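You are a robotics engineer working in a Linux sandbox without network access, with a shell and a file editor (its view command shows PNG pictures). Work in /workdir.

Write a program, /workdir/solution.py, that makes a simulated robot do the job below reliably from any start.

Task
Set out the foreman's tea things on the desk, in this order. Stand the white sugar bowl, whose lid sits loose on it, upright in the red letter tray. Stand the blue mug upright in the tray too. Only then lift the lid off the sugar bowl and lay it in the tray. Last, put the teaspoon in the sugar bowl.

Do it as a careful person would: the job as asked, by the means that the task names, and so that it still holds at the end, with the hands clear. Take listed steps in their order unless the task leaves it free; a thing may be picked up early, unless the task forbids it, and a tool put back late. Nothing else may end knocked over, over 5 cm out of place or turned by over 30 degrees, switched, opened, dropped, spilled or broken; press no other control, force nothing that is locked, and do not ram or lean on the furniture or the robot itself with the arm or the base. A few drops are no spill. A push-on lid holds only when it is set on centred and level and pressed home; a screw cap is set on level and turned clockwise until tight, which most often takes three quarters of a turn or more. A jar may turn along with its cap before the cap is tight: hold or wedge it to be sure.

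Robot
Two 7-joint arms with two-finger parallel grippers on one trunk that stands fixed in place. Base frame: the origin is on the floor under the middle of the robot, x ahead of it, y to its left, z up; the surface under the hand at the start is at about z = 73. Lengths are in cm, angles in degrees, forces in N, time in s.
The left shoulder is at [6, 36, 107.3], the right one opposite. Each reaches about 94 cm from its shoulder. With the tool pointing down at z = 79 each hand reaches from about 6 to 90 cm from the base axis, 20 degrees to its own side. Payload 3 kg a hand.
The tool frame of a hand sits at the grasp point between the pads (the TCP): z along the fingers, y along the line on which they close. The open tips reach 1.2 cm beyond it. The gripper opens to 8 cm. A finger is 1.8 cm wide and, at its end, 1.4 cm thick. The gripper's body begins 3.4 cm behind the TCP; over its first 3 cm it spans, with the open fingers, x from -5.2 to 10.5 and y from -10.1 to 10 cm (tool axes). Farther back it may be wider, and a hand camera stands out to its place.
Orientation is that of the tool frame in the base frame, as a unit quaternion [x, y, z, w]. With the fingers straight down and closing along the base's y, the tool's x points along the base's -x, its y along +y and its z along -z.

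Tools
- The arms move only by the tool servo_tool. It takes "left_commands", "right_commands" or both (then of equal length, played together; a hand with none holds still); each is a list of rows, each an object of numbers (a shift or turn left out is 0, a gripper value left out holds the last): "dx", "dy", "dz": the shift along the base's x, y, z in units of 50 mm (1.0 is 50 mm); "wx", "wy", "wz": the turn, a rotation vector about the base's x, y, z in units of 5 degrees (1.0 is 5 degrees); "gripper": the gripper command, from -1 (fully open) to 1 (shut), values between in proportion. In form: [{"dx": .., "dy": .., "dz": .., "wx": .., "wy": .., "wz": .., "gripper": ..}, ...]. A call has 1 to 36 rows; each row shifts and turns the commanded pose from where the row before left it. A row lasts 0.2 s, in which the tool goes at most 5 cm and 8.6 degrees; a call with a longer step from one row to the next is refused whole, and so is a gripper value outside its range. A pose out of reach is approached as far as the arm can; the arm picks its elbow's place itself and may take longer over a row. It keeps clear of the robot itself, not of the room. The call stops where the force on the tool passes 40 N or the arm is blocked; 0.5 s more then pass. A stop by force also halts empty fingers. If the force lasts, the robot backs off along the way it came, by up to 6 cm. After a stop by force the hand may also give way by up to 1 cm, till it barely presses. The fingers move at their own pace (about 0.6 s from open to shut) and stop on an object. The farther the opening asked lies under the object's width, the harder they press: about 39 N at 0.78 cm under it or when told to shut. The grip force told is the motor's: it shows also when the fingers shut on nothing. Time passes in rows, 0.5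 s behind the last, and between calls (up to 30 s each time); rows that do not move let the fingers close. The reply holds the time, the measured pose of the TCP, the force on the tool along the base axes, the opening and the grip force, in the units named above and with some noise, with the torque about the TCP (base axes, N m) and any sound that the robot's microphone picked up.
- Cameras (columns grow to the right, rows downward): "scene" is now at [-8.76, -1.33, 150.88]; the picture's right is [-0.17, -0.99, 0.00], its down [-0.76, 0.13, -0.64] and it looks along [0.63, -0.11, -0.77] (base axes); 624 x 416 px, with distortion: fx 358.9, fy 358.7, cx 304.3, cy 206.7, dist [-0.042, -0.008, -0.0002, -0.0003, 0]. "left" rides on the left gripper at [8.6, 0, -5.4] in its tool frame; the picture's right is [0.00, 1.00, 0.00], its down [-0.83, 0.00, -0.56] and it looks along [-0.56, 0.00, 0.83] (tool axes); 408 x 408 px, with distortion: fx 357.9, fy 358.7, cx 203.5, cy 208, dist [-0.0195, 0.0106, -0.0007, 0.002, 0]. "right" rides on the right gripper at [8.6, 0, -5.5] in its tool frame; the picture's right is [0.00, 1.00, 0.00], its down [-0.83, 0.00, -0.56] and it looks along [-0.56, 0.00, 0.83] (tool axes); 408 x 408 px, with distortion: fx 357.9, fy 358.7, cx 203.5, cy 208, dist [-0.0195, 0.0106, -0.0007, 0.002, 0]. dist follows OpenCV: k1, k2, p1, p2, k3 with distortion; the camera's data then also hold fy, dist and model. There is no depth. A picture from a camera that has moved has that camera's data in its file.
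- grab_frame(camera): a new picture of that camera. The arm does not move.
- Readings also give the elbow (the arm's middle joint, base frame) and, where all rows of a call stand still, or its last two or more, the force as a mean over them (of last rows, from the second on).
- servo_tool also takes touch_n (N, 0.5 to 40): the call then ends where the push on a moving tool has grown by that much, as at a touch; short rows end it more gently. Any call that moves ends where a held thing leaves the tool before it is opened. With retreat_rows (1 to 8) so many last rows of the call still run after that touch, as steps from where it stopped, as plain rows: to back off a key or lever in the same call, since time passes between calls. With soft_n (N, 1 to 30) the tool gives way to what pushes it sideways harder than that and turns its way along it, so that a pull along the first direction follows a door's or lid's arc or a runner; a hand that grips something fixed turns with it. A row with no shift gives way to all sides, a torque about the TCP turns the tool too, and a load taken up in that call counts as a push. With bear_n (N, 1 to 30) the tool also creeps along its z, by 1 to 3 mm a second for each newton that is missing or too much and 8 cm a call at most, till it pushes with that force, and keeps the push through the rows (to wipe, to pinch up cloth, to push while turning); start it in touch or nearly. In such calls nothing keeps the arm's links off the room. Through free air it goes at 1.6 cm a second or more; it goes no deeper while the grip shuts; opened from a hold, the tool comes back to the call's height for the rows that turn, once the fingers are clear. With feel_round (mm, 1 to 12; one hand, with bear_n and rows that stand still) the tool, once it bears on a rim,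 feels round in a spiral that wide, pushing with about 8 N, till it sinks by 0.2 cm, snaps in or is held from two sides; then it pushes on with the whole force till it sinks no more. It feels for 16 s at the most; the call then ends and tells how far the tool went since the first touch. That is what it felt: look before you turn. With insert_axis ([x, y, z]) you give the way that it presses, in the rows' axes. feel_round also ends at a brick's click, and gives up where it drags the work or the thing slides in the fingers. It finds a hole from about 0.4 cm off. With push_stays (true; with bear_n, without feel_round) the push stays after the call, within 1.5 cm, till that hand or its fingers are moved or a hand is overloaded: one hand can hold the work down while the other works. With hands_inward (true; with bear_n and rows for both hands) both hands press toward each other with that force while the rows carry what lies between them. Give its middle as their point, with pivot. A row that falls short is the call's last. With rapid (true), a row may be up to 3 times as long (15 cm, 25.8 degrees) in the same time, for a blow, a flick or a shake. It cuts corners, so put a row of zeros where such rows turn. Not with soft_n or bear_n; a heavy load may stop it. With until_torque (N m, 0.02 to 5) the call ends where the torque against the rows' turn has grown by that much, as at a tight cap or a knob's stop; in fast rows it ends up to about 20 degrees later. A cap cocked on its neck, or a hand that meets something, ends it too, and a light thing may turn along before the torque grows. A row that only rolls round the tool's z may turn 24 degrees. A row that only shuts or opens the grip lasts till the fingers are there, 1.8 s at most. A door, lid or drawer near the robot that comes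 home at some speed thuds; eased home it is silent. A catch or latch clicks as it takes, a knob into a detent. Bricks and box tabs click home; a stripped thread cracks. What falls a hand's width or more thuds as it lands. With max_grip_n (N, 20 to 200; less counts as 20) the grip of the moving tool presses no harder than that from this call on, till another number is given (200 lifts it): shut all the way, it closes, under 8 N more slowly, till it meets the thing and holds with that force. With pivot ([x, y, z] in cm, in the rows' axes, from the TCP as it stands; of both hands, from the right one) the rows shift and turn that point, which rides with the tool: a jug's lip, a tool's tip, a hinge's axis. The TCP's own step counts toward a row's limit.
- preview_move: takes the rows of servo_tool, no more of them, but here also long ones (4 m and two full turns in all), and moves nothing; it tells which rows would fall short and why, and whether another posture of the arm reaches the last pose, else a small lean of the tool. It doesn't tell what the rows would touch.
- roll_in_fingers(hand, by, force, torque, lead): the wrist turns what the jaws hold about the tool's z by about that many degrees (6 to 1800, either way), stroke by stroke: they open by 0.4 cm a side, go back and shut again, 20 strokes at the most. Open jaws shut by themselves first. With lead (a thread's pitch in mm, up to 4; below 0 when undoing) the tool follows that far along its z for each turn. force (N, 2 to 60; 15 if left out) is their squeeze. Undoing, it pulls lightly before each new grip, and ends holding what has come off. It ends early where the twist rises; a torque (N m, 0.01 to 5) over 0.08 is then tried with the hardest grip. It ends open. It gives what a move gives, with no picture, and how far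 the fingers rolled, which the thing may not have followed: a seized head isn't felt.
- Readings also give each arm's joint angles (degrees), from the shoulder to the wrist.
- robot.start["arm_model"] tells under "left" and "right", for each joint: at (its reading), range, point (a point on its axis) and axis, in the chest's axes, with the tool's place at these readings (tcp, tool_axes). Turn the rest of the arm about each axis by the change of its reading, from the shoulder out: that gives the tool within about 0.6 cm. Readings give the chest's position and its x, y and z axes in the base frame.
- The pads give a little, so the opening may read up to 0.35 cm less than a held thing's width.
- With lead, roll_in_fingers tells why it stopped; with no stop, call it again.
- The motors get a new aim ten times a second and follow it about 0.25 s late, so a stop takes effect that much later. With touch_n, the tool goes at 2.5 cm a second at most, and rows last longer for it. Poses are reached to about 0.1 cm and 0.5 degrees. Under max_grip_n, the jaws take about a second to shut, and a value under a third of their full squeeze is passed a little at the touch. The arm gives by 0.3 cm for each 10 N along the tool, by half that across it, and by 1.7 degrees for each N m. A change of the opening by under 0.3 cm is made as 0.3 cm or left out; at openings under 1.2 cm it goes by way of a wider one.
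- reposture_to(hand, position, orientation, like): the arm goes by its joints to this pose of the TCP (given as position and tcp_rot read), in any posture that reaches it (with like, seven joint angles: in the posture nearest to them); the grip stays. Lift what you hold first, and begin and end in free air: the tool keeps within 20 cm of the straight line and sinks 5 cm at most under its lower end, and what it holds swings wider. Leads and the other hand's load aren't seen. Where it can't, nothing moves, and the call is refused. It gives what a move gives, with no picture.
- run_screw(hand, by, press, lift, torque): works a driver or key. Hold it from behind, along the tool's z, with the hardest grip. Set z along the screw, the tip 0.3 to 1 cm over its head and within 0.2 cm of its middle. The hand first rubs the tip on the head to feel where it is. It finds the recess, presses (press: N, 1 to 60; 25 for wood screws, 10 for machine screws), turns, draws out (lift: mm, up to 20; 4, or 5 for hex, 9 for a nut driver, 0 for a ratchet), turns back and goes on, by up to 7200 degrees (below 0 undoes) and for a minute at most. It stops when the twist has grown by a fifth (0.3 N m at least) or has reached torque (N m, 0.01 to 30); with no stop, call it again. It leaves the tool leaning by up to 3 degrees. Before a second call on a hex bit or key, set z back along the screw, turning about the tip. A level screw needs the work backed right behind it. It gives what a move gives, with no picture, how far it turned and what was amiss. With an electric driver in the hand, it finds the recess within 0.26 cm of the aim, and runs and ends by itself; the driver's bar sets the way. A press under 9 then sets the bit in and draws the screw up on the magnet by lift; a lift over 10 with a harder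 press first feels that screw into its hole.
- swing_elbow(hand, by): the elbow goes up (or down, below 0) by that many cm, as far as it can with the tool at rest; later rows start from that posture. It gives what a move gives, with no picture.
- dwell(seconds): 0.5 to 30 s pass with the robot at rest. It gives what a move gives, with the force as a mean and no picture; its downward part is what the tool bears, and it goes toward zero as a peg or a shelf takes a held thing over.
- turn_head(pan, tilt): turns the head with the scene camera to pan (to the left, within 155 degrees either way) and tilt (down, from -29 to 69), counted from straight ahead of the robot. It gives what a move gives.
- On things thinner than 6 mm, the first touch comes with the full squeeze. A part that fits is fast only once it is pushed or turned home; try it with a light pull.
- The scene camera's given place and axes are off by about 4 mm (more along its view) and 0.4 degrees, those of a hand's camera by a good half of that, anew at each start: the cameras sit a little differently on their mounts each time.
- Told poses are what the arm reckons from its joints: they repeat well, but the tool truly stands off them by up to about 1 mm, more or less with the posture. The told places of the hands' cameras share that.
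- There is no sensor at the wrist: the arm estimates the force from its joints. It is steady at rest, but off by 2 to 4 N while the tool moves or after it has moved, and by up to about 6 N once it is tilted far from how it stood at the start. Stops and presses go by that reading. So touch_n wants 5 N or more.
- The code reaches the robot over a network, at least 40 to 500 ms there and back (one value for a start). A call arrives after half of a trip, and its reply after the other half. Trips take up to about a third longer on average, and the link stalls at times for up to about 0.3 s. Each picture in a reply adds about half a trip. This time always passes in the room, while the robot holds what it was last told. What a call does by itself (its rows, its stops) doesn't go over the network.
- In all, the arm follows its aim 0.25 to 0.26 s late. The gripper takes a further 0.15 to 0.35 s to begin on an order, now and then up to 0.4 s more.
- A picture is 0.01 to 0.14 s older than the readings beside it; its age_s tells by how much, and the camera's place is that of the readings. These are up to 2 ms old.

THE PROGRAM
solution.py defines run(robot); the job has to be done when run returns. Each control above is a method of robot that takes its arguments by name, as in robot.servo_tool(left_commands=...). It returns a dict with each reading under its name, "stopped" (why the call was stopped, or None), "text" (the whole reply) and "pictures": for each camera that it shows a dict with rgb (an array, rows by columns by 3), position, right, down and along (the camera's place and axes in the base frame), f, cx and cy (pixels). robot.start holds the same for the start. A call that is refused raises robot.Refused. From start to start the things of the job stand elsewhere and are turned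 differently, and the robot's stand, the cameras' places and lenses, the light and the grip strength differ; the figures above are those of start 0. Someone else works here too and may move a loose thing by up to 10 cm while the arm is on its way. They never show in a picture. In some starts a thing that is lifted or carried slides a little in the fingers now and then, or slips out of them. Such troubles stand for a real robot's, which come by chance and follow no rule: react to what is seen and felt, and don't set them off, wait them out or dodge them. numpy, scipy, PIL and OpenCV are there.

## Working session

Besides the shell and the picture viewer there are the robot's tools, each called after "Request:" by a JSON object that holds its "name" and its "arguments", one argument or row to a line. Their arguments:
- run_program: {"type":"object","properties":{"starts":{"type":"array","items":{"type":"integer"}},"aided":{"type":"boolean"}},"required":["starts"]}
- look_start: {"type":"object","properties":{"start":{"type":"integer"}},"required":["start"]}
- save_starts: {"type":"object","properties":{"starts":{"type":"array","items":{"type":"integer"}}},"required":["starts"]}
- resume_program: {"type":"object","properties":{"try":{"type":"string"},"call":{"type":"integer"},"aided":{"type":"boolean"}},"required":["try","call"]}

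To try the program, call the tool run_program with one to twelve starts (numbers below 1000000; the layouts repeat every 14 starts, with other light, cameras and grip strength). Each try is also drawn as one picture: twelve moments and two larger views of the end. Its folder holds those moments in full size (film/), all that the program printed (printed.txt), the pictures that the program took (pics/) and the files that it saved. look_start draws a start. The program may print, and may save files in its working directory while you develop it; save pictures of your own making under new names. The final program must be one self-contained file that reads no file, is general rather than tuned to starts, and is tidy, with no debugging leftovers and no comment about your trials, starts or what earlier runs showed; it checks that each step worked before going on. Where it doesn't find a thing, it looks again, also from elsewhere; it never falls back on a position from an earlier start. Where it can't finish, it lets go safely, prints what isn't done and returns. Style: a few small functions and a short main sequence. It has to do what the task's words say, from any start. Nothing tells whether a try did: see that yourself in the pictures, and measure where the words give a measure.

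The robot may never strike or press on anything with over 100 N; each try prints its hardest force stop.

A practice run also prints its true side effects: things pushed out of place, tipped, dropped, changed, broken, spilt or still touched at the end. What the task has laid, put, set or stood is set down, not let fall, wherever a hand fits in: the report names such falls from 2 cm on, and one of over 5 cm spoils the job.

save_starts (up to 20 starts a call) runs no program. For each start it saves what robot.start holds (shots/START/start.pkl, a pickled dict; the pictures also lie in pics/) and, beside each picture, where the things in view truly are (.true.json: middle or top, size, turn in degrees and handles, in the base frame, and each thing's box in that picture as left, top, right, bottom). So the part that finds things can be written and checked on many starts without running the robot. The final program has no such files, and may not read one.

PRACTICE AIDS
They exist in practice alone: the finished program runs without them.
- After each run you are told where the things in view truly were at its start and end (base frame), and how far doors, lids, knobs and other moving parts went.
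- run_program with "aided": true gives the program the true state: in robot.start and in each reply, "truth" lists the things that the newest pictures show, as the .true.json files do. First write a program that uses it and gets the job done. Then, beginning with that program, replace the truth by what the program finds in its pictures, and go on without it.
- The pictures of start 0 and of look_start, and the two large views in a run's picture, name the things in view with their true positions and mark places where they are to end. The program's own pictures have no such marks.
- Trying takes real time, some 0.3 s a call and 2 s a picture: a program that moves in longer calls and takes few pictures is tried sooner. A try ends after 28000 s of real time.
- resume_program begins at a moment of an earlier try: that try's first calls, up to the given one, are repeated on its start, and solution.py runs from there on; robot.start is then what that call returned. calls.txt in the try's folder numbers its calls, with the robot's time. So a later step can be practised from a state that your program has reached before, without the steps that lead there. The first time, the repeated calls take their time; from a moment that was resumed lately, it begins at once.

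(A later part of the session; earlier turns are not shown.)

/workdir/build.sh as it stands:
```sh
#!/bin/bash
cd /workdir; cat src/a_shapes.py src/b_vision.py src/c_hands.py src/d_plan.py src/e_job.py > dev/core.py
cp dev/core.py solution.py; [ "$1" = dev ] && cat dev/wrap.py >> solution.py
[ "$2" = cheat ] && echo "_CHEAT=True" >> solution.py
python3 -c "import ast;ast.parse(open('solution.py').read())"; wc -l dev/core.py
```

```bash
cd /workdir; cat src/c_hands.py src/d_plan.py
```

```text
# ---------------------------------------------------------------- the hands

DOWN = Rotation.from_euler("y", 180, degrees=True)
PAD_TIP, PAD_HALF_WIDTH = np.array([0.9, 0, 1.2]), 0.87
HAND_BODY = [block((-3.1, 3.1), (-10.3, 10.3), (-10.5, -3.4)), block((-5.2, -3), (-2, 2), (-8.3, -4.5)),
             block((3, 8), (-2.2, 2.2), (-9, -6)), block((8, 10.5), (-2.2, 2.2), (-8, -4.9)),
             block((-4.5, 4.5), (-4.5, 4.5), (-30, -11))]


def rotation(poses):
    return Rotation.from_euler("ZYX", poses[..., 3:] * (1, -1, 1), degrees=True) * DOWN


def placed(points, poses):
    """Points of the tool frame in the base frame, for one pose or a list of them."""
    return points @ rotation(poses).inv().as_matrix() + poses[..., None, :3]


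def fingers(opening):
    return [block((-half, half), (side * opening / 2, side * (opening / 2 + thick)), span)
            for side in (-1, 1) for half, thick, span in ((0.9, 1.8, (-1, 1.2)), (1.1, 2.9, (-3.4, -1)))]


def hand_points(opening):
    """Points that fill the hand and the room that its fingers sweep, in the tool frame."""
    swept = [np.vstack(fingers(opening)[i::2]) for i in (0, 1)]
    spans = [zip(part.min(0), part.max(0), (1.6, 1.6, 7)) for part in swept + HAND_BODY]
    return np.vstack([block(*(np.linspace(a, b, int((b - a) / gap) + 2) for a, b, gap in span)) for span in spans])


def raised(poses, by):
    return poses + (0, 0, by, 0, 0, 0)


def backed(poses, by):
    """The poses shifted level towards the camera's side."""
    return np.concatenate([poses[..., :3] + turned((-by, 0, 0), poses[..., 3]), poses[..., 3:]], -1)


def withdrawn(pose, by):
    """The pose drawn back along the fingers."""
    return np.r_[placed(np.array([[0, 0, -by]]), pose)[0], pose[3:]]


def apart(poses, pose):
    """How unlike the poses are but for their height; below 1 they count as the same."""
    gap = np.abs(poses - pose)
    return np.hypot(gap[..., 0], gap[..., 1]) / 2 + gap[..., 3:].sum(-1) / 20


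def in_steps(corners, step):
    """Poses along the corners, at most that many cm and 7 degrees apart."""
    poses = [corners[0]]
    for a, b in zip(corners, corners[1:]):
        count = max(np.linalg.norm((b - a)[:3]) / step, np.abs(b - a)[3:].sum() / 7)
        poses += list(np.linspace(a, b, int(np.ceil(count - 1e-6)) + 1)[1:])
    return np.array(poses)


class Hand:
    """One arm with its gripper and camera; load holds the parts of what it carries."""

    def __init__(self, robot, name):
        self.robot, self.name, self.side = robot, name, 1 if name == "left" else -1
        self.shoulder = np.array([6, 36 * self.side, 107.3])
        self.rest = np.array([40, 47 * self.side, 108, 0, 0, 0.0])
        self.reading, self.load, self.camera_offset = robot.start, [], np.zeros(3)
        self.pose, self.aim, self.failed = self.measured(), self.rest, []

    @property
    def width(self):
        return self.reading[self.name + "_grip_width"]

    def measured(self):
        turn = Rotation.from_quat(self.reading[self.name + "_tcp_rot"]) * DOWN.inv()
        angles = turn.as_euler("ZYX", degrees=True) * (1, -1, 1)
        return self.unwound(np.r_[self.reading[self.name + "_position"], angles])

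    def twist(self, poses):
        """How far the wrist is turned from the middle of its range."""
        x, y, _ = np.moveaxis(poses[..., :3] - self.shoulder, -1, 0)
        return poses[..., 3] - np.degrees(np.arctan2(y, x)) + 45 * self.side

    def unwound(self, poses):
        return poses - np.multiply.outer(np.round(self.twist(poses) / 360), (0, 0, 0, 360, 0, 0))

    def strain(self, poses):
        """A cost for each pose that grows near the arm's limits, and is endless beyond them."""
        axis = rotation(poses).apply((0, 0, 1))
        flange = poses[:, :3] - 20.7 * axis - self.shoulder
        outward = flange - axis * np.sum(flange * axis, 1, keepdims=True)
        wrist = flange - 8.8 * outward / np.linalg.norm(outward, axis=1, keepdims=True)
        span, level = np.linalg.norm(wrist, axis=1), np.linalg.norm(wrist[:, :2], axis=1)
        forearm = np.arccos(np.clip((476 + span ** 2) / (78.6 * span), -1, 1)) - np.arctan2(wrist[:, 2], level)
        tool = np.arctan2(-axis[:, 2], np.sum(axis[:, :2] * wrist[:, :2], 1) / level)
        bend, twist, tilt = np.degrees(tool - forearm) - 12, np.abs(self.twist(poses)), np.abs(poses[:, 4])
        cost = ((np.maximum(span - 62, 0) / 4) ** 2 + (np.maximum(18 - bend, 0) / 8) ** 2
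                + (twist / 140) ** 4 + twist / 200 + (tilt / 30) ** 4 + tilt / 40)
        return np.where((span < 71.1) & (twist < 152) & (tilt < 54), cost, np.inf)

    def habit(self, poses):
        """A gain for keeping to the pose aimed at, and a cost for poses that went wrong."""
        return 2.5 * np.minimum(apart(poses, self.aim) - 1, 0) + sum(5 * (apart(poses, bad) < 1) for bad in self.failed)

    def send(self, rows, **options):
        try:
            self.reading = self.robot.servo_tool(**{self.name + "_commands": rows}, **options)
        except self.robot.Refused as refusal:
            return str(refusal)
        return self.reading["stopped"]

    def follow(self, poses, step=4.5, **options):
        """Goes through the poses; tells why it stopped, or None."""
        way = in_steps([self.pose, *poses], step)
        turns = rotation(way)
        rows = [dict(zip(("dx", "dy", "dz", "wx", "wy", "wz"), map(float, np.r_[
            way[i + 1, :3] - way[i, :3], (turns[i + 1] * turns[i].inv()).as_rotvec(degrees=True)] / 5)))
            for i in range(len(way) - 1)]
        for first in range(0, len(rows), 36):
            stopped = self.send(rows[first:first + 36], **options)
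            if stopped:
                self.pose = self.measured()
                return stopped
        self.pose = way[-1]
        if np.linalg.norm((self.measured() - self.pose)[:3]) > 0.8:
            self.pose = self.measured()
            return "the arm fell short"
        return None

    def move(self, *poses, step=4.5):
        stopped = self.follow(poses, step)
        if stopped:
            raise Mishap(stopped)

    def lower(self, pose, step=0.5, touch=6):
        """Lines up over the pose and goes down to it; tells whether a touch ended that. An early one is tried again."""
        self.move(raised(pose, self.pose[2] - pose[2]))
        height = np.inf
        while self.follow([pose], step, touch_n=touch):
            if self.pose[2] < pose[2] + 1.2 or self.pose[2] > height - 0.3:
                return True
            height = self.pose[2]
        return False

    def set_down(self, pose):
        """Goes down to the pose and a little beyond, slowly at the last, until the load stands."""
        return self.lower(raised(pose, 1.6)) or self.lower(raised(pose, -0.8), 0.2)

    def feel_in(self):
        """Lets the load feel its way off a rim into the opening."""
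        self.send([{}] * 3, bear_n=8, feel_round=7, insert_axis=[0, 0, -1])
        self.pose = self.measured()

    def grip(self, opening):
        self.send([{"gripper": float(1 - opening / 4)}, {}, {}, {}])

    def view(self, hide_load=True):
        picture = self.robot.grab_frame(camera=self.name)["pictures"][self.name]
        view, pose = View(picture, self.camera_offset), self.measured()
        view = view.without([placed(part, pose) for part in fingers(self.width)], 14)
        return view.without([placed(part, pose) for part in self.load if hide_load], 18)

    def calibrate(self):
        """Finds where the camera truly sits, from where and how wide it sees the shut pads."""
        before = self.view()
        self.grip(0)
        view = self.view()
        self.grip(8)
        tip = placed(PAD_TIP[None], self.measured())[0]
        pixel, half_width = find_pads(before, view, view.project(tip))
        expected = view.axes @ (tip - view.eye)
        ray = expected / expected[2] + np.r_[(pixel - view.project(tip)) / view.focal, 0]
        self.camera_offset = np.clip(expected - ray * PAD_HALF_WIDTH * view.focal[0] / half_width, -1.5, 1.5)


# ---------------------------------------------------------------- planning

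def by_tips(tips, yaw, tilt):
    """The pose that has the middle of the fingertips at that point."""
    return withdrawn(np.r_[tips, yaw, tilt, 0.0], 1.2)


# The hand's poses on each thing, in the thing's own frame.
HOLDS = {
    "bowl": [by_tips((0, 0, BOWL_SHOULDER + tilt / 150), 0, tilt) for tilt in (0, 10, 20, 28)],
    "lid": [by_tips((0, 0, 2.2 + tilt / 150), 0, tilt) for tilt in (0, 10, 20, 28)],
    "mug": [by_tips(turned((3.7, 0, 6.5 + tilt / 29), at), at + side, tilt)
            for at, side, tilt in product(range(60, 301, 20), (-90, 90), (0, 15, 25, 35, 45, 53))],
    "spoon": [by_tips((along, 0, 0.9 * np.sin(np.radians(abs(tilt)))), flip, tilt)
              for along, flip, tilt in product((-2, 1, -3.5), (0, 180), (0, 22, -30, -40))],
}
# The opening to come with; how far behind the thing the fingers go down; how far they feel
# beyond the grasp for the bowl's shoulder or the desk; the widths of a sound hold; how much
# lower than planned the thing may come to hang; and how far the hand may be turned from a
# hold: a spoon then swings into line as the fingers shut.
Grip = namedtuple("Grip", "opening behind beyond least most sag skews")
GRIPS = {"bowl": Grip(8.0, 2.6, 0.4, 7.72, 8.0, 1.0, range(0, 360, 15)),
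         "lid": Grip(4.6, 0, 0, 1.4, 2.3, 1.2, range(0, 360, 15)),
         "mug": Grip(3.6, 0, 0, 0.2, 1.3, 3.0, [0]),
         "spoon": Grip(8.0, 0, 0.4, 0.07, 1.3, 3.0, [0, -20, 20, -35, 35])}
Move = namedtuple("Move", "cost hand thing hold grasp goal release")
RELAY_COST, PUSH_COST = 5.6, 12.0


def holding(name, things):
    """The hand's pose for each of the things (rows) in each of the holds (columns)."""
    holds = np.array(HOLDS[name])
    poses = [np.c_[holds[:, :3] @ thing.turn().T + thing.place, holds[:, 3] + thing.yaw,
                   holds[:, 4] - thing.pitch * np.cos(np.radians(holds[:, 3])), holds[:, 5]] for thing in things]
    return np.reshape(poses, (-1, len(holds), 6))


def clearance(heights, points):
    """How high each set of points is, at the least, above what stands under it."""
    return np.min(points[..., 2] - pick(heights, on_grid(points)), axis=-1)


def pose_costs(hand, poses, grip, maps):
    """What each pose costs the hand; maps holds height maps, each with the cost of running into it."""
    listed = hand.unwound(poses.reshape(-1, 6))
    if not len(listed):
        return poses[..., 0]
    costs = hand.strain(listed) + hand.habit(listed)
    body = hand_points(grip.opening)
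    for by, batch in product({0, grip.behind}, range(0, len(listed), 1000)):
        near = batch + np.flatnonzero(np.isfinite(costs[batch:batch + 1000]))
        if len(near):
            points = placed(body, backed(listed[near], by))
            costs[near] += sum(np.where(clearance(heights, points) > 0.4, 0, cost) for cost, heights in maps)
    return costs.reshape(poses.shape[:-1])


def grasps(thing, heights):
    """Poses to take the thing in, for each skew (rows) and hold (columns), and what they cost."""
    skews = np.array(GRIPS[thing.name].skews, float)[:, None]
    poses = holding(thing.name, [thing]) + skews[..., None] * (0, 0, 0, 1, 0, 0)
    if thing.name != "spoon":
        return poses, 0.0
    pivots = poses[..., None, :3]
    swung = turned(thing.points() - pivots, skews[..., None]) + pivots
    low_end = np.maximum(-2.7 - np.array(HOLDS["spoon"])[:, 0], 0)
    return poses, np.where((clearance(heights, swung) > 0) | (skews == 0), (skews / 25) ** 2 + 1.5 * low_end, np.inf)


def lying_at(shape, places, heights):
    """The shape at each of the places in a number of turns, wherever it has room."""
    things = [Thing(shape, place, turn) for place, turn in product(places, range(0, 360, 20))]
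    return [thing for thing in things if clearance(heights, thing.points()) > 0]


def tray_goals(thing, desk):
    """Free places in the tray with their costs: best in a corner and well away from what stands there."""
    tray, is_lid = desk.things["tray"], thing.name == "lid"
    others = [other.place for other in desk.others(thing.name, "tray")]
    spots = product((-6, -3, 0, 3, 6), range(-10, 11, 4)) if is_lid else product((-5.4, 0, 5.4), (-9.6, 0, 9.6))
    places = [tray.place + turned((x, y, TRAY_FLOOR - DESK), tray.yaw) for x, y in spots]

    def cost(place):
        crowding = sum(max(15 - np.linalg.norm((place - other)[:2]), 0) for other in others) / 5
        return crowding + (not is_lid) * (11 - np.linalg.norm((place - tray.place)[:2])) / 3

    goals = lying_at(thing.shape, places, desk.heights(1.8, thing.name))
    return goals, [cost(goal.place) for goal in goals]


def bowl_goals(desk):
    """The spoon leaning steeply in the bowl, with its tip a little past the middle of the bottom."""
    spoons = [Thing("spoon", np.zeros(3), yaw, 56) for yaw in range(0, 360, 15)]
    return [replace(spoon, place=desk.things["bowl"].place + turned((1.0, 0, 0.8), spoon.yaw)
                    - spoon.turn() @ (7, 0, 0.9)) for spoon in spoons], [0.0] * len(spoons)


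def goals_of(thing, desk):
    """Where the thing is to go, with costs; a lid that is off before its time goes back on the bowl."""
    if thing.name == "spoon":
        return bowl_goals(desk)
    if thing.name == "lid" and desk.steps_left()[0] != "lid":
        return [Thing("lid", desk.things["bowl"].place + (0, 0, LID_SEAT), yaw) for yaw in range(0, 360, 15)], [0.0] * 24
    return tray_goals(thing, desk)


def relay_stops(thing, desk):
    """Places on the bare desk from where the thing could be taken anew."""
    spots = sorted(product((9, 15, 21), range(-42, 43, 7)), key=lambda spot: np.hypot(2 * spot[0] - 18, spot[1]))
    places = [np.array([desk.front() + x, y, DESK]) for x, y in spots]
    stops = lying_at(thing.shape, places, desk.heights(4, thing.name))
    return stops[:210:4] if thing.name == "mug" else stops[:240]


def push_aside(spoon, desk, hands, maps):
    """A move without a hold: the fingers push the spoon sideways, to where there is more room round it."""
    crowded = np.float32(desk.heights(11, "spoon") > DESK) + (GRID[..., 0] < desk.front() + 4)
    moves = []
    for hand, side, flip, tilt, slant in product(hands, (-1, 1), (-90, 90), (0, 20, -20, -35), range(-30, 31, 10)):
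        ahead = turned((0, side, 0), spoon.yaw + slant)
        middle = spoon.place + turned((0.5, 0, 0.9 * np.sin(np.radians(abs(tilt)))), spoon.yaw)
        way = hand.unwound(np.array([by_tips(middle + by * ahead, spoon.yaw + slant + flip, tilt)
                                     for by in (-2 - abs(slant) / 22, 2, 6)]))
        goal = spoon.shifted(*7 * ahead[:2], slant)
        if clearance(maps[1][1], goal.points()) > 0 and goal.place[0] > desk.front() + 4:
            cost = pose_costs(hand, way, GRIPS["spoon"], maps).mean() + 10 * pick(crowded, on_grid(goal.points())).mean()
            moves.append(Move(cost, hand, spoon, None, way[0], goal, way[-1]))
    return min(moves, key=lambda move: move.cost, default=None)


def plan(name, desk, hands, held=None):
    """The cheapest next move: straight to the goal or, where that is awkward, first to a handier place."""
    thing, grip = held.thing if held else desk.pieces(name)[name], GRIPS[name]
    maps = [(2.0, desk.heights(1.5, name)), (np.inf, desk.heights(0.7, name))]
    goals, goal_costs = goals_of(thing, desk)
    ends = goals + relay_stops(thing, desk)
    releases, (starts, swing) = holding(name, ends), grasps(thing, maps[1][1])
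    puts = np.array([pose_costs(hand, releases, grip, maps) for hand in hands])
    finish = np.min(puts[:, :len(goals)] + np.c_[goal_costs], axis=1, keepdims=True, initial=np.inf)
    onward = np.min(puts[:, len(goals):] + finish, axis=(0, 2)) + RELAY_COST
    puts += np.c_[np.r_[goal_costs, onward] + [np.linalg.norm(end.place - thing.place) / 40 for end in ends]]
    if held:
        takes = np.full((len(hands), 1, len(HOLDS[name])), np.inf)
        takes[hands.index(held.hand), 0, held.hold] = 0
    else:
        takes = np.array([pose_costs(hand, starts, grip, maps) + swing for hand in hands])
    costs = takes.min(1) + puts.min(1, initial=np.inf)
    side, hold = np.unravel_index(np.argmin(costs), costs.shape)
    hand, skew, end = hands[side], np.argmin(takes[side, :, hold]), np.argmin(puts[side, :, hold])
    move = Move(costs[side, hold], hand, thing, hold, hand.unwound(starts[skew, hold]),
                ends[end], hand.unwound(releases[end, hold]))
    if name == "spoon" and not held and move.cost > PUSH_COST:
        push = push_aside(thing, desk, hands, maps)
        move = push if push and push.cost + PUSH_COST < move.cost else move
    if np.isinf(move.cost):
        raise Mishap("there is no room for the hand")
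    return move


def hazard(hand, way, heights, front):
    """How badly a slip would end along the way: in a long fall, on top of something or near the desk's edge."""
    load = placed(np.vstack(hand.load), way)
    fall = load[..., 2].min(1) - DESK
    onto = np.any(pick(heights, on_grid(load)) > DESK + 2, axis=1)
    edge = np.maximum(front + 11 - load[..., 0].mean(1), 0)
    return np.sum((0.2 + fall / 10) * (1 + 1.5 * onto + edge / 3)) + 100 * np.isinf(hand.strain(way)).any()


def route(hand, end, desk):
    """Poses to the end, or above it, that keep clear of everything, also of a thing that is lost."""
    heights = np.maximum(desk.heights(2.5), DESK + 10 if desk.lost else 0)
    points, step = np.vstack([hand_points(hand.width), *hand.load]), 3.1 if hand.load else 4.0
    detours = [[], [np.r_[min(pose[0], 66), pose[1:]] for pose in (hand.pose, end)]]
    if hand.load and apart(hand.pose, end) > 6:
        detours += [[np.r_[x, (hand.pose + share * (end - hand.pose))[1:]]]
                    for x, share in product((64, 70, 76, 82), (0.1, 0.4, 0.7))]
    ways = [in_steps([hand.pose, *detour, end], step) for detour in detours]
    for way in ways:
        need = way[:, 2] + 2.5 - clearance(heights, placed(points, way))
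        away = step * np.abs(np.subtract.outer(np.arange(len(way)), np.arange(len(way))))
        way[:, 2] = np.maximum(way[:, 2], np.max(need - np.maximum(away - step, 0), axis=1))
    if hand.load:
        return min(ways, key=lambda way: hazard(hand, way, heights, desk.front()))
    return min(ways, key=lambda way: way[:, 2].max() + len(way) / 2)
```

```bash
cd /workdir; cat src/e_job.py; cat dev/wrap.py dev/faults.py
```

```text
# ---------------------------------------------------------------- the desk and the job

SURVEY = [(54, 45), (54, 15), (54, -10), (54, -35)]
SEARCH = [(66, -20), (44, -15), (44, 25), (64, 5), (66, 35)]
STEPS = {"bowl": "the sugar bowl is not in the tray", "mug": "the mug is not in the tray",
         "lid": "the lid is not in the tray", "spoon": "the teaspoon is not in the sugar bowl"}


class Desk:
    """What is known of the desk: the things of the job, bare wood and other clutter."""

    def __init__(self):
        self.things, self.lost = {}, dict.fromkeys(("tray", "mug", "bowl", "spoon"))
        self.held, self.dropped = None, set()
        self.bare, self.covered = np.zeros((2, *GRID.shape[:2]), bool)

    def note(self, thing):
        self.things[thing.name] = thing
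        self.lost.pop(thing.name, None)

    def remove(self, name):
        self.things = {other.name: other for other in self.others(name)}

    def forget(self, thing):
        self.remove(thing.name)
        self.lost[thing.name] = thing.place

    def lid_is_off(self):
        return "lid" in self.things or self.held == "lid"

    def pieces(self, *names):
        """The things; where the lid is named and sits on the bowl, these are two."""
        bowl = self.things.get("bowl")
        if "lid" in names and bowl and bowl.shape == "lidded bowl":
            return {**self.things, "bowl": replace(bowl, shape="bowl"), "lid": Thing("lid", bowl.place + (0, 0, LID_SEAT))}
        return self.things

    def others(self, *but):
        return [thing for name, thing in self.pieces(*but).items() if name not in but]

    def parts(self, *but):
        """The parts of the other things; of the tray only its walls, with the open side closed."""
        return [part for thing in self.others(*but) for part in
                (thing.parts()[1:4] + thing.shifted(0, 0, 180).parts()[3:4] if thing.shape == "tray" else thing.parts())]

    def front(self):
        """The x of the desk's front edge."""
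        return np.median(GRID[np.argmax(self.bare, axis=0), 0, 0][self.bare.any(0)]) if self.bare.any() else 0

    def clutter(self):
        """A map of the ground that is taken up by what isn't part of the job, with a margin."""
        taken = np.uint8(self.covered & ~self.bare & (GRID[..., 0] > self.front() + 3) | (GRID[..., 0] > 102))
        return cv2.dilate(cv2.erode(taken, disc(1.5 / CELL)), disc(3 / CELL))

    def could_be(self, thing):
        """Whether the thing would be on the desk and out of the clutter, whose edges may look like it."""
        return thing.place[0] > self.front() + 1 and pick(self.clutter(), on_grid(thing.points())).mean() < 0.5

    def heights(self, margin, *but):
        """A height map of the other things, widened by the margin; clutter counts as tall."""
        heights = np.full(GRID.shape[:2], DESK - 0.6, np.float32)
        for part in sorted(self.parts(*but), key=lambda part: part[:, 2].max()):
            fill(heights, on_grid(part), part[:, 2].max())
        return np.maximum(cv2.dilate(heights, disc(margin / CELL)), self.clutter() * np.float32(DESK + 35))

    def note_ground(self, view, clutter=False):
        clear = view.without([part for thing in self.others() for part in thing.parts()], 8).clear
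        self.bare |= view.flatten(view.colours["wood"] * clear, DESK) > 0.9
        self.covered |= clutter & (view.flatten((1 - view.colours["wood"]) * clear, DESK) > 0.9)

    def screens(self, view, name):
        """The parts that may hide the thing in the view; the tray's slots could also pass for a spoon."""
        if name == "spoon":
            return self.parts(name)
        tray, thing = self.things.get("tray"), self.things.get(name)
        walls = walls_between(tray, view.eye, thing.place) if tray and thing and name != "tray" else []
        return self.parts(name, "tray") + walls

    def track(self, view, name, share):
        """Fits the thing anew where that share of it should be in sight, and forgets it if it isn't there."""
        view, known = view.without(self.screens(view, name)), self.things.get(name)
        if known and (view.share(known) < share or view.distance(known) > max(45, known.seen_from)):
            return False
        fits = [refine(view, known)] if known else []
        if name == "spoon" or not known or view.quality(fits[0]) < 0.15:
            shape = known.shape if known else "lidded bowl" if name == "bowl" and not self.lid_is_off() else name
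            fits += [fit for fit in detect(view, shape, self.things.get("tray"))
                     if not known or np.linalg.norm(fit.place - known.place) < 13]
        best = max((fit for fit in fits if view.quality(fit) > 0 and self.could_be(fit)), key=view.score, default=None)
        if best:
            self.note(replace(best, seen_from=view.distance(best)))
        elif known:
            self.forget(known)
        return best is not None

    def check_lid(self, view):
        """Unless the lid is known to be elsewhere, a close look tells whether it is on the bowl."""
        bowl, view = self.things["bowl"], view.without(self.screens(view, "bowl"))
        if not self.lid_is_off() and view.distance(bowl) < 43 and view.share(bowl) > 0.8:
            self.note(with_true_lid(view, bowl))
            self.lost["lid"] = bowl.place
        if self.things["bowl"].shape != "bowl":
            self.lost.pop("lid", None)

    def spot_spoon_in_bowl(self, view):
        bowl = self.things.get("bowl")
        view = view.without(self.parts("spoon", "bowl", "tray"))
        if bowl and bowl.shape == "bowl" and view.share(bowl) > 0.9 and view.distance(bowl) < 60:
            spoon = leaning_spoon(view, bowl)
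            if view.share(spoon) > 0.7 and view.quality(spoon) > 0:
                self.note(spoon)
                return True
        return False

    def update(self, view, focus=(0, 0, 0)):
        """Brings everything up to date, and what is at the focus even if half hidden; tells what was seen."""
        near = {thing.name for thing in self.others("tray") if np.linalg.norm((thing.place - focus)[:2]) < 5}
        seen = set()
        for name in ("tray", "mug", "bowl", "lid", "spoon"):
            if name not in {*self.things, *self.lost}:
                continue
            if name == "spoon" and (name in self.lost or self.is_done(name)) and self.spot_spoon_in_bowl(view):
                seen.add(name)
            elif self.track(view, name, 0.35 if name in near else 0.7):
                seen.add(name)
                if name == "bowl":
                    self.check_lid(view)
        self.note_ground(view)
        return seen

    def is_done(self, name):
        thing, tray = self.things.get(name), self.things.get("tray")
        if name == "spoon":
            return thing and thing.pitch > 0
        return thing and tray and in_tray(tray, thing) and name not in self.dropped

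    def steps_left(self):
        return [name for name in STEPS if not self.is_done(name)]

    def next_thing(self):
        """What to take next, or None; a lid that is off before its time comes first."""
        name = next(iter(self.steps_left()), None)
        return "lid" if name in ("bowl", "mug") and "lid" in self.things else name


class Job:
    """The two hands at work on the desk."""

    def __init__(self, robot):
        self.hands = {name: Hand(robot, name) for name in ("left", "right")}
        self.desk, self.busy = Desk(), None

    def go(self, hand, pose):
        hand.move(*route(hand, hand.unwound(pose), self.desk))

    def rest(self, but=None):
        for hand in self.hands.values():
            if hand is not but and apart(hand.pose, hand.rest) > 1:
                hand.aim = hand.rest
                self.go(hand, hand.rest)

    def travel(self, hand, pose):
        self.rest(but=hand)
        self.go(hand, pose)

    def hand_near(self, place):
        return self.hands["left" if place[1] > 0 else "right"]

    def look_from(self, x, y):
        hand = self.hand_near((x, y))
        self.travel(hand, np.array([x, y, DESK + 43, 0, 0, 0]))
        view = hand.view()
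        self.desk.update(view)
        return view

    def look_at(self, hand, place):
        x, y, _ = place - hand.shoulder
        yaw = np.degrees(np.arctan2(y, x))
        over = hand.shoulder + turned((min(np.hypot(x, y) - 7, 72), 0, 0), yaw)
        self.travel(hand, np.r_[over[:2], DESK + 25, yaw, 0, 0])
        return self.desk.update(hand.view())

    def survey(self):
        """Calibrates the cameras and maps the whole desk."""
        for hand in self.hands.values():
            hand.calibrate()
        views = [self.look_from(*spot) for spot in SURVEY]
        self.search()
        for view in views:
            self.desk.note_ground(view, clutter=True)
        for thing in self.desk.others():
            if not self.desk.could_be(thing):
                self.desk.forget(thing)

    def search(self):
        """Looks for what is lost: where it last was, then all over the desk."""
        for name, place in list(self.desk.lost.items()):
            if name in self.desk.lost and place is not None:
                self.look_at(self.hand_near(place), place)
        for spot in SURVEY + SEARCH:
            if self.desk.lost:
                self.look_from(*spot)

    def hover(self, name, held=None):
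        """Plans the move, goes over its next pose and looks, till the plan holds from close by."""
        looks, ignored = 0, set(self.desk.lost) - {name, "tray", "bowl"}
        for _ in range(10):
            for lost in set(self.desk.lost) - ignored:
                raise Mishap(f"the {lost} is not to be seen")
            move = plan(name, self.desk, list(self.hands.values()), held)
            hand, pose, grip = move.hand, move.release if held else move.grasp, GRIPS[name]
            looks *= apart(pose, hand.aim) < 1
            hand.aim, entry = pose, backed(pose, grip.behind)
            spots = [raised(pose, 2.5)] if held else [withdrawn(entry, 10), raised(entry, 3)]
            if looks == len(spots):
                return move
            self.travel(hand, spots[looks])
            if not held and abs(hand.width - grip.opening) > 0.3:
                hand.grip(grip.opening)
            self.desk.update(hand.view(), (move.goal if held else move.thing).place)
            looks += 1
        raise Mishap("each look changes the plan")

    def push(self):
        """Feels for the desk beside the spoon and pushes the spoon along."""
        move, hand = self.busy, self.busy.hand
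        hand.grip(3)
        if hand.lower(raised(move.grasp, 0.5), touch=8):
            raise Mishap("the fingers met something")
        hand.lower(raised(move.grasp, -0.4), 0.15)
        start, end = (raised(pose, hand.pose[2] + 0.2 - pose[2]) for pose in (move.grasp, move.release))
        hand.move(start, end, end + (start - end) / 8, step=0.7)
        hand.move(raised(hand.pose, 3))
        self.desk.forget(move.goal)
        self.release()

    def take(self, name):
        """Closes on the thing and lifts it; the opening tells whether the hold is sound."""
        move = self.busy
        hand, grip, hold = move.hand, GRIPS[name], HOLDS[name][move.hold]
        if hand.lower(raised(backed(move.grasp, grip.behind), grip.beyond), touch=8):
            raise Mishap("the fingers met something")
        hand.move(raised(move.grasp, grip.beyond), step=0.6)
        hand.lower(raised(move.grasp, -grip.beyond), 0.15)
        if hand.pose[2] > move.grasp[2] + 0.3:
            raise Mishap("the fingers did not get low enough")
        hand.grip(grip.most)
        hand.grip(0)
        if not grip.least < hand.width < grip.most:
            raise Mishap("the fingers missed it")
        self.desk.remove(name)
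        self.desk.held = name
        hand.load = [rotation(hold).inv().apply(part - hold[:3]) for part in Thing(move.thing.shape, np.zeros(3)).parts()]
        hand.move(raised(hand.pose, 1.5), step=0.7)
        if not grip.least < hand.width < grip.most:
            raise Mishap("it slid in the fingers")

    def has_lid_alone(self):
        """Whether the bowl has dropped from under its lid: the camera then sees more than its smooth belly."""
        hand = self.busy.hand
        if self.busy.thing.shape != "lidded bowl" or not 7 < hand.width < 7.8:
            return False
        foot = hand.pose[:3] - turned(HOLDS["bowl"][self.busy.hold][:3], hand.pose[3])
        view = hand.view(hide_load=False).without([rings((3.9, 5.3), (3.9, 6.5)) + foot], 18)
        belly = cv2.erode(view.cover([rings((3.6, 1.5), (4.47, 3.2), (4.3, 4.2)) + foot]), disc(18)) & view.clear
        return cv2.mean(np.abs(view.edges) + (view.colours["red"] > 0), belly)[0] > 0.21

    def put(self, name):
        """Sets the thing down by touch, and looks whether it is there."""
        move = self.hover(name, self.busy)
        hand, grip = move.hand, GRIPS[name]
        if self.has_lid_alone():
            raise Mishap("it dropped from under its lid")
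        touched = hand.set_down(move.release)
        if hand.width < grip.least * 0.9 or not (touched or name == "spoon"):
            raise Mishap("it slipped out")
        if hand.pose[2] > move.release[2] + grip.sag:
            raise Mishap("it came down on something")
        is_seat = name == "lid" and move.goal.place[2] > DESK + LID_SEAT / 2
        if is_seat and hand.pose[2] > move.release[2] + 0.25:
            hand.feel_in()
        self.release()
        self.desk.dropped.discard(name)
        placed_thing = replace(self.desk.things["bowl"], shape="lidded bowl") if is_seat else move.goal
        self.desk.note(placed_thing)
        if placed_thing.name not in self.look_at(hand, placed_thing.place):
            self.desk.forget(placed_thing)

    def release(self):
        """Opens the fingers and draws them out the way they came."""
        hand, grip = self.busy.hand, GRIPS[self.busy.thing.name]
        hand.grip(grip.opening)
        hand.load, self.busy, self.desk.held = [], None, None
        out = raised(backed(hand.pose, grip.behind), grip.beyond)
        hand.follow([raised(hand.pose, grip.beyond), out], 0.8)
        hand.follow([raised(out, 7)], 2)

    def put_back(self):
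        """Sets what is still in the hand down where it came from; a lid without its bowl goes on the bare desk."""
        hand, pose = self.busy.hand, self.busy.grasp
        if not self.has_lid_alone():
            self.travel(hand, raised(pose, 2.5))
            if not self.has_lid_alone() and hand.set_down(pose):
                return
        if self.busy.thing.shape == "lidded bowl":
            pose = self.place_for_lid()
            self.travel(hand, raised(pose, 2.5))
            hand.set_down(pose)

    def place_for_lid(self):
        """Finds the bowl that has dropped from under its lid; gives the pose that sets the lid down clear of it."""
        hand, desk = self.busy.hand, self.desk
        hand.load, desk.held = hand.load[:len(LID_TOP)], "lid"
        desk.lost["bowl"] = (self.busy.grasp[:3] + hand.pose[:3]) / 2
        self.search()
        poses = raised(holding("bowl", relay_stops(self.busy.thing, desk))[:, self.busy.hold], -BOWL_SHOULDER)
        return hand.unwound(poses[np.argmin(pose_costs(hand, poses, GRIPS["bowl"], [(np.inf, desk.heights(2))]))])

    def recover(self, name):
        """After a mishap: lets go safely and leaves the thing to be found and set down anew."""
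        for hand in self.hands.values():
            hand.failed.append(hand.aim)
        if not self.busy:
            if name in self.desk.things:
                self.desk.forget(self.desk.things[name])
            return
        hand = self.busy.hand
        if hand.load:
            hand.grip(0)
            if hand.width > GRIPS[name].least / 2:
                with suppress(Mishap):
                    self.put_back()
        self.desk.dropped.add(name)
        self.desk.forget(Thing(self.desk.held or name, hand.pose[:3]))
        self.release()

    def handle(self, name):
        """Brings the thing to its goal, or to a place from where that is easier."""
        self.busy = self.hover(name)
        if self.busy.hold is None:
            self.push()
        else:
            self.take(name)
            self.put(name)
        for hand in self.hands.values():
            hand.failed.clear()

    def work(self):
        """Does the steps in their order; after a mishap it looks again and takes up the first one that is left."""
        tries = Counter()
        while max(tries.values(), default=0) < 10:
            name = "search"
            try:
                if tries and "tray" in self.desk.things:
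                    self.look_from(52, self.desk.things["tray"].place[1])
                self.search()
                name = self.desk.next_thing()
                if not name:
                    return
                self.handle(name)
            except Mishap as mishap:
                print(f"{name}: {mishap}")
                self.recover(name)
            tries[name] += 1


def run(robot):
    job = Job(robot)
    try:
        job.survey()
        job.work()
        job.rest()
    except Mishap as mishap:
        print(mishap)
    for name in job.desk.steps_left():
        print("Not done:", STEPS[name])


# ======== DEV WRAPPER
import pickle as _pk, time as _tm, traceback as _tb
_CHEAT=False; _LOG=[]; _T={}; _N=[0]; _R=[None]
def _log(*a):
    with open('log.txt','a') as f: print(*a,file=f)
_TN={'tray':'letter tray','mug':'mug','bowl':'sugar bowl','lid':'sugar bowl lid','spoon':'teaspoon'}
def _true(shape):
    t=_T.get(_TN[shape])
    if not t: return None
    p=np.r_[t['centre'][:2],t['foot_top_z'][0]]
    if shape=='mug': p=p-turned((1.9,0,0),t['yaw'])
    return Thing(shape,p,t['yaw'])
_J=[None]; _LAST={}
def _held(): return _J[0].desk.held
def _upd(r):
    _R[0]=r; now={t['name']:t for t in r.get('truth',[]) or []}; _T.update(now)
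    for n in _TN:
        t=now.get(_TN[n])
        if t:
            o=_LAST.get(n); _LAST[n]=t
            if o and n!=_held() and not(n=='lid' and _held()=='bowl') and (np.linalg.norm(np.subtract(o['centre'],t['centre']))>.6 or abs(o['tilt']-t['tilt'])>8):
                _log('MOVED',n,o['centre'],o['yaw'],'->',t['centre'],t['yaw'],'tilt',t['tilt'])
            elif n==_held(): _log('HELD',n,t['centre'],t['yaw'],'tilt',t['tilt'],'foot',t['foot_top_z'][0])
_send=Hand.send
def _send2(self,rows,**o):
    s=_send(self,rows,**o); r=self.reading; _upd(r)
    _log(f"  {r['clock']:.1f} {self.name[0]} n={len(rows)} {'T' if o else ''} {np.round(self.measured(),2).tolist()} F={r[self.name+'_force']} w={self.width} j={np.round(r[self.name+'_joint angles']).astype(int).tolist()}", ('STOP '+s.split(': ',1)[-1][:45]) if s else '', r.get('sound','') or r.get('sounds',''))
    if 'microphone' in r['text'] or 'sound' in r['text'] or 'heard' in r['text']: _log('   TEXT',r['text'][-200:].replace('\n',' / '))
    return s
Hand.send=_send2
_view=Hand.view
def _view2(self,**kw):
    rb=self.robot
    class P:
        def grab_frame(_,**k):
            r=rb.grab_frame(**k); _upd(r); return r
    self.robot=P(); v=_view(self,**kw); self.robot=rb; v.hand=self; v.reading=_R[0]; return v
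Hand.view=_view2
_update=Desk.update
def _dump(self): return {k:(t.shape,t.place,t.yaw,t.pitch,t.seen_from) for k,t in self.things.items()}
def _update2(self,view,target=(0,0,0)):
    _N[0]+=1; t0=_tm.process_time(); before=_dump(self); lost0=dict(self.lost)
    seen=_update(self,view,target); line=f'LOOK {_N[0]} {_tm.process_time()-t0:.1f}s'
    for n in seen:
        t=self.things.get(n); tt=_true(n)
        if not t: continue
        line+=f' | {t.shape} q{view.without(self.parts(n,"tray","bowl") if t.pitch else self.screens(view,n)).quality(t):.2f}'
        if tt and not t.pitch: line+=f' e={np.round(t.place-tt.place,2).tolist()[:2]}'+(f' {(t.yaw-tt.yaw+180)%360-180:.0f}' if n not in('bowl','lid') else '')
        else: line+=f' at {np.round(t.place,1).tolist()} {t.yaw:.0f} {t.pitch}'
    _log(line,*(['LOST',list(self.lost)] if self.lost else []))
    r=view.reading; h=view.hand
    _pk.dump(dict(pic=r['pictures'][h.name],sideways=h.camera_offset.copy(),clear=np.packbits(view.clear),truth=r.get('truth'),before=before,lost=lost0,target=target,
        lid_on='lid' not in self.things and _held()!='lid',held=_held(),pose=h.measured(),after=_dump(self)),open(f'v{_N[0]:02d}.pkl','wb'))
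    return seen
Desk.update=_update2
_plan=plan
def plan(name,desk,hands,held=None):
    t0=_tm.process_time(); m=_plan(name,desk,hands,held)
    _log(f'PLAN {name} {m.hand.name} c={m.cost:.1f} h={m.hold} g={np.round(m.grasp[:5],1).tolist()} r={np.round(m.release[:5],1).tolist()} goal={np.round(m.goal.place,1).tolist()},{m.goal.yaw:.0f} {_tm.process_time()-t0:.1f}s')
    return m
_cal=Hand.calibrate
def _cal2(self):
    _cal(self); _log('CAL',self.name,np.round(self.camera_offset,3))
Hand.calibrate=_cal2
_rel=Job.release
def _rel2(self):
    _log('RELEASE',self.busy.thing.name); _rel(self)
Job.release=_rel2
_rec=Job.recover
def _rec2(self,name):
    _log('MISHAP',_tb.format_exc().splitlines()[-1]); _rec(self,name)
Job.recover=_rec2
_sur=Job.survey
def _sur2(self):
    _J[0]=self; _sur(self); d=self.desk
    _pk.dump(dict(bare=np.packbits(d.bare),covered=np.packbits(d.covered),things=_dump(d)),open('desk.pkl','wb'))
Job.survey=_sur2
_hla=Job.has_lid_alone
def _hla2(self):
    r=_hla(self)
    if self.busy.thing.shape=='lidded bowl' and self.busy.hand.width<7.8: _log('LIDALONE',r,self.busy.hand.width)
    return r
Job.has_lid_alone=_hla2
_fi=Hand.feel_in
def _fi2(self):
    _fi(self); _log('FEEL',self.reading['text'][:420].replace('\n',' / '))
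Hand.feel_in=_fi2

_RNG=[None]; _go=Job.go
def _go2(self,hand,pose):
    name=self.desk.held
    if _RNG[0] is None: _RNG[0]=np.random.default_rng(int(abs(hand.robot.start['right_position'][0])*100)+_SEED)
    if hand.load and _FAULTS.get(name):
        kind=_FAULTS[name].pop(0)
        heights=self.desk.heights(2.5); way=route(hand,hand.unwound(pose),self.desk)
        k=int(_RNG[0].integers(1,len(way)))
        if kind=='capture':
            ok=[i for i in range(len(way)) if np.max(pick(self.desk.heights(.8),on_grid(placed(np.vstack(hand.load),way[i]))))<74]
            k=int(_RNG[0].choice(ok)) if ok else 0
            hand.move(*way[:k+1]); _log('FAULT capture',k,len(way))
            hand.set_down(np.r_[way[k][:2],self.busy.grasp[2],way[k][3:]]); hand.grip(8); hand.move(raised(hand.pose,1.55),step=.5); hand.grip(0); hand.move(way[k],step=1)
            return hand.move(*way[k:])
        hand.move(*way[1:k]); _log('FAULT slip',name,k,len(way),np.round(way[k],1).tolist())
        w=hand.width; hand.send([{'gripper':float(max(-1,1-(w+(1 if name!='lid' else 1.2))/4))},{},{}]); hand.grip(0)
        raise Mishap('injected slip')
    _go(self,hand,pose)
Job.go=_go2
```

```bash
cd /workdir; ./build.sh dev; cat dev/res.py; cat dev/lg.sh
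```

```text
1110 dev/core.py
import sys,glob,re
for f in sorted((f for g in sys.argv[1:] for f in glob.glob(f'/workdir/runs/{g}/log.txt')),key=lambda f:(f[14:17],int(f[23:-8]))):
    L=open(f).read().splitlines(); out=[]
    for i,l in enumerate(L):
        if l.startswith('LOOK'): n=l.split()[1]
        if l.startswith('FAULT'):
            h=[x for x in L[i+1:i+8] if x.startswith('HELD')]
            out.append(f"[{n}] {' '.join(l.split()[1:5])} -> "+(re.sub(r', ',',',h[-1][5:]) if h else '?'))
        if l.startswith('MISHAP') and 'injected' not in l: out.append(f"[{n}] "+l.split(': ',1)[1][:45])
    print(f[14:-8],'\n   '.join(['']+out[:14]))
#!/bin/bash
# compact log view: lg.sh RUN [from [to]] ; A=1 shows all motion rows
f=/workdir/runs/${1/_/_start}/log.txt
awk -v a=${2:-0} -v b=${3:-999} -v all=${A:-0} '/^LOOK/{n=$2} n>=a&&n<=b&&(all||!/^  [0-9]/||/STOP/||/ T /)' $f | sed -e 's/ j=\[[^]]*\]//' -e 's/, /,/g' -e 's/<run_path>.Mishap: //' -e 's/ [0-9.]*s$//' -e 's/the force on the tool changed.*/touch/' -e 's/; the commanded.*//' | cut -c1-190
```

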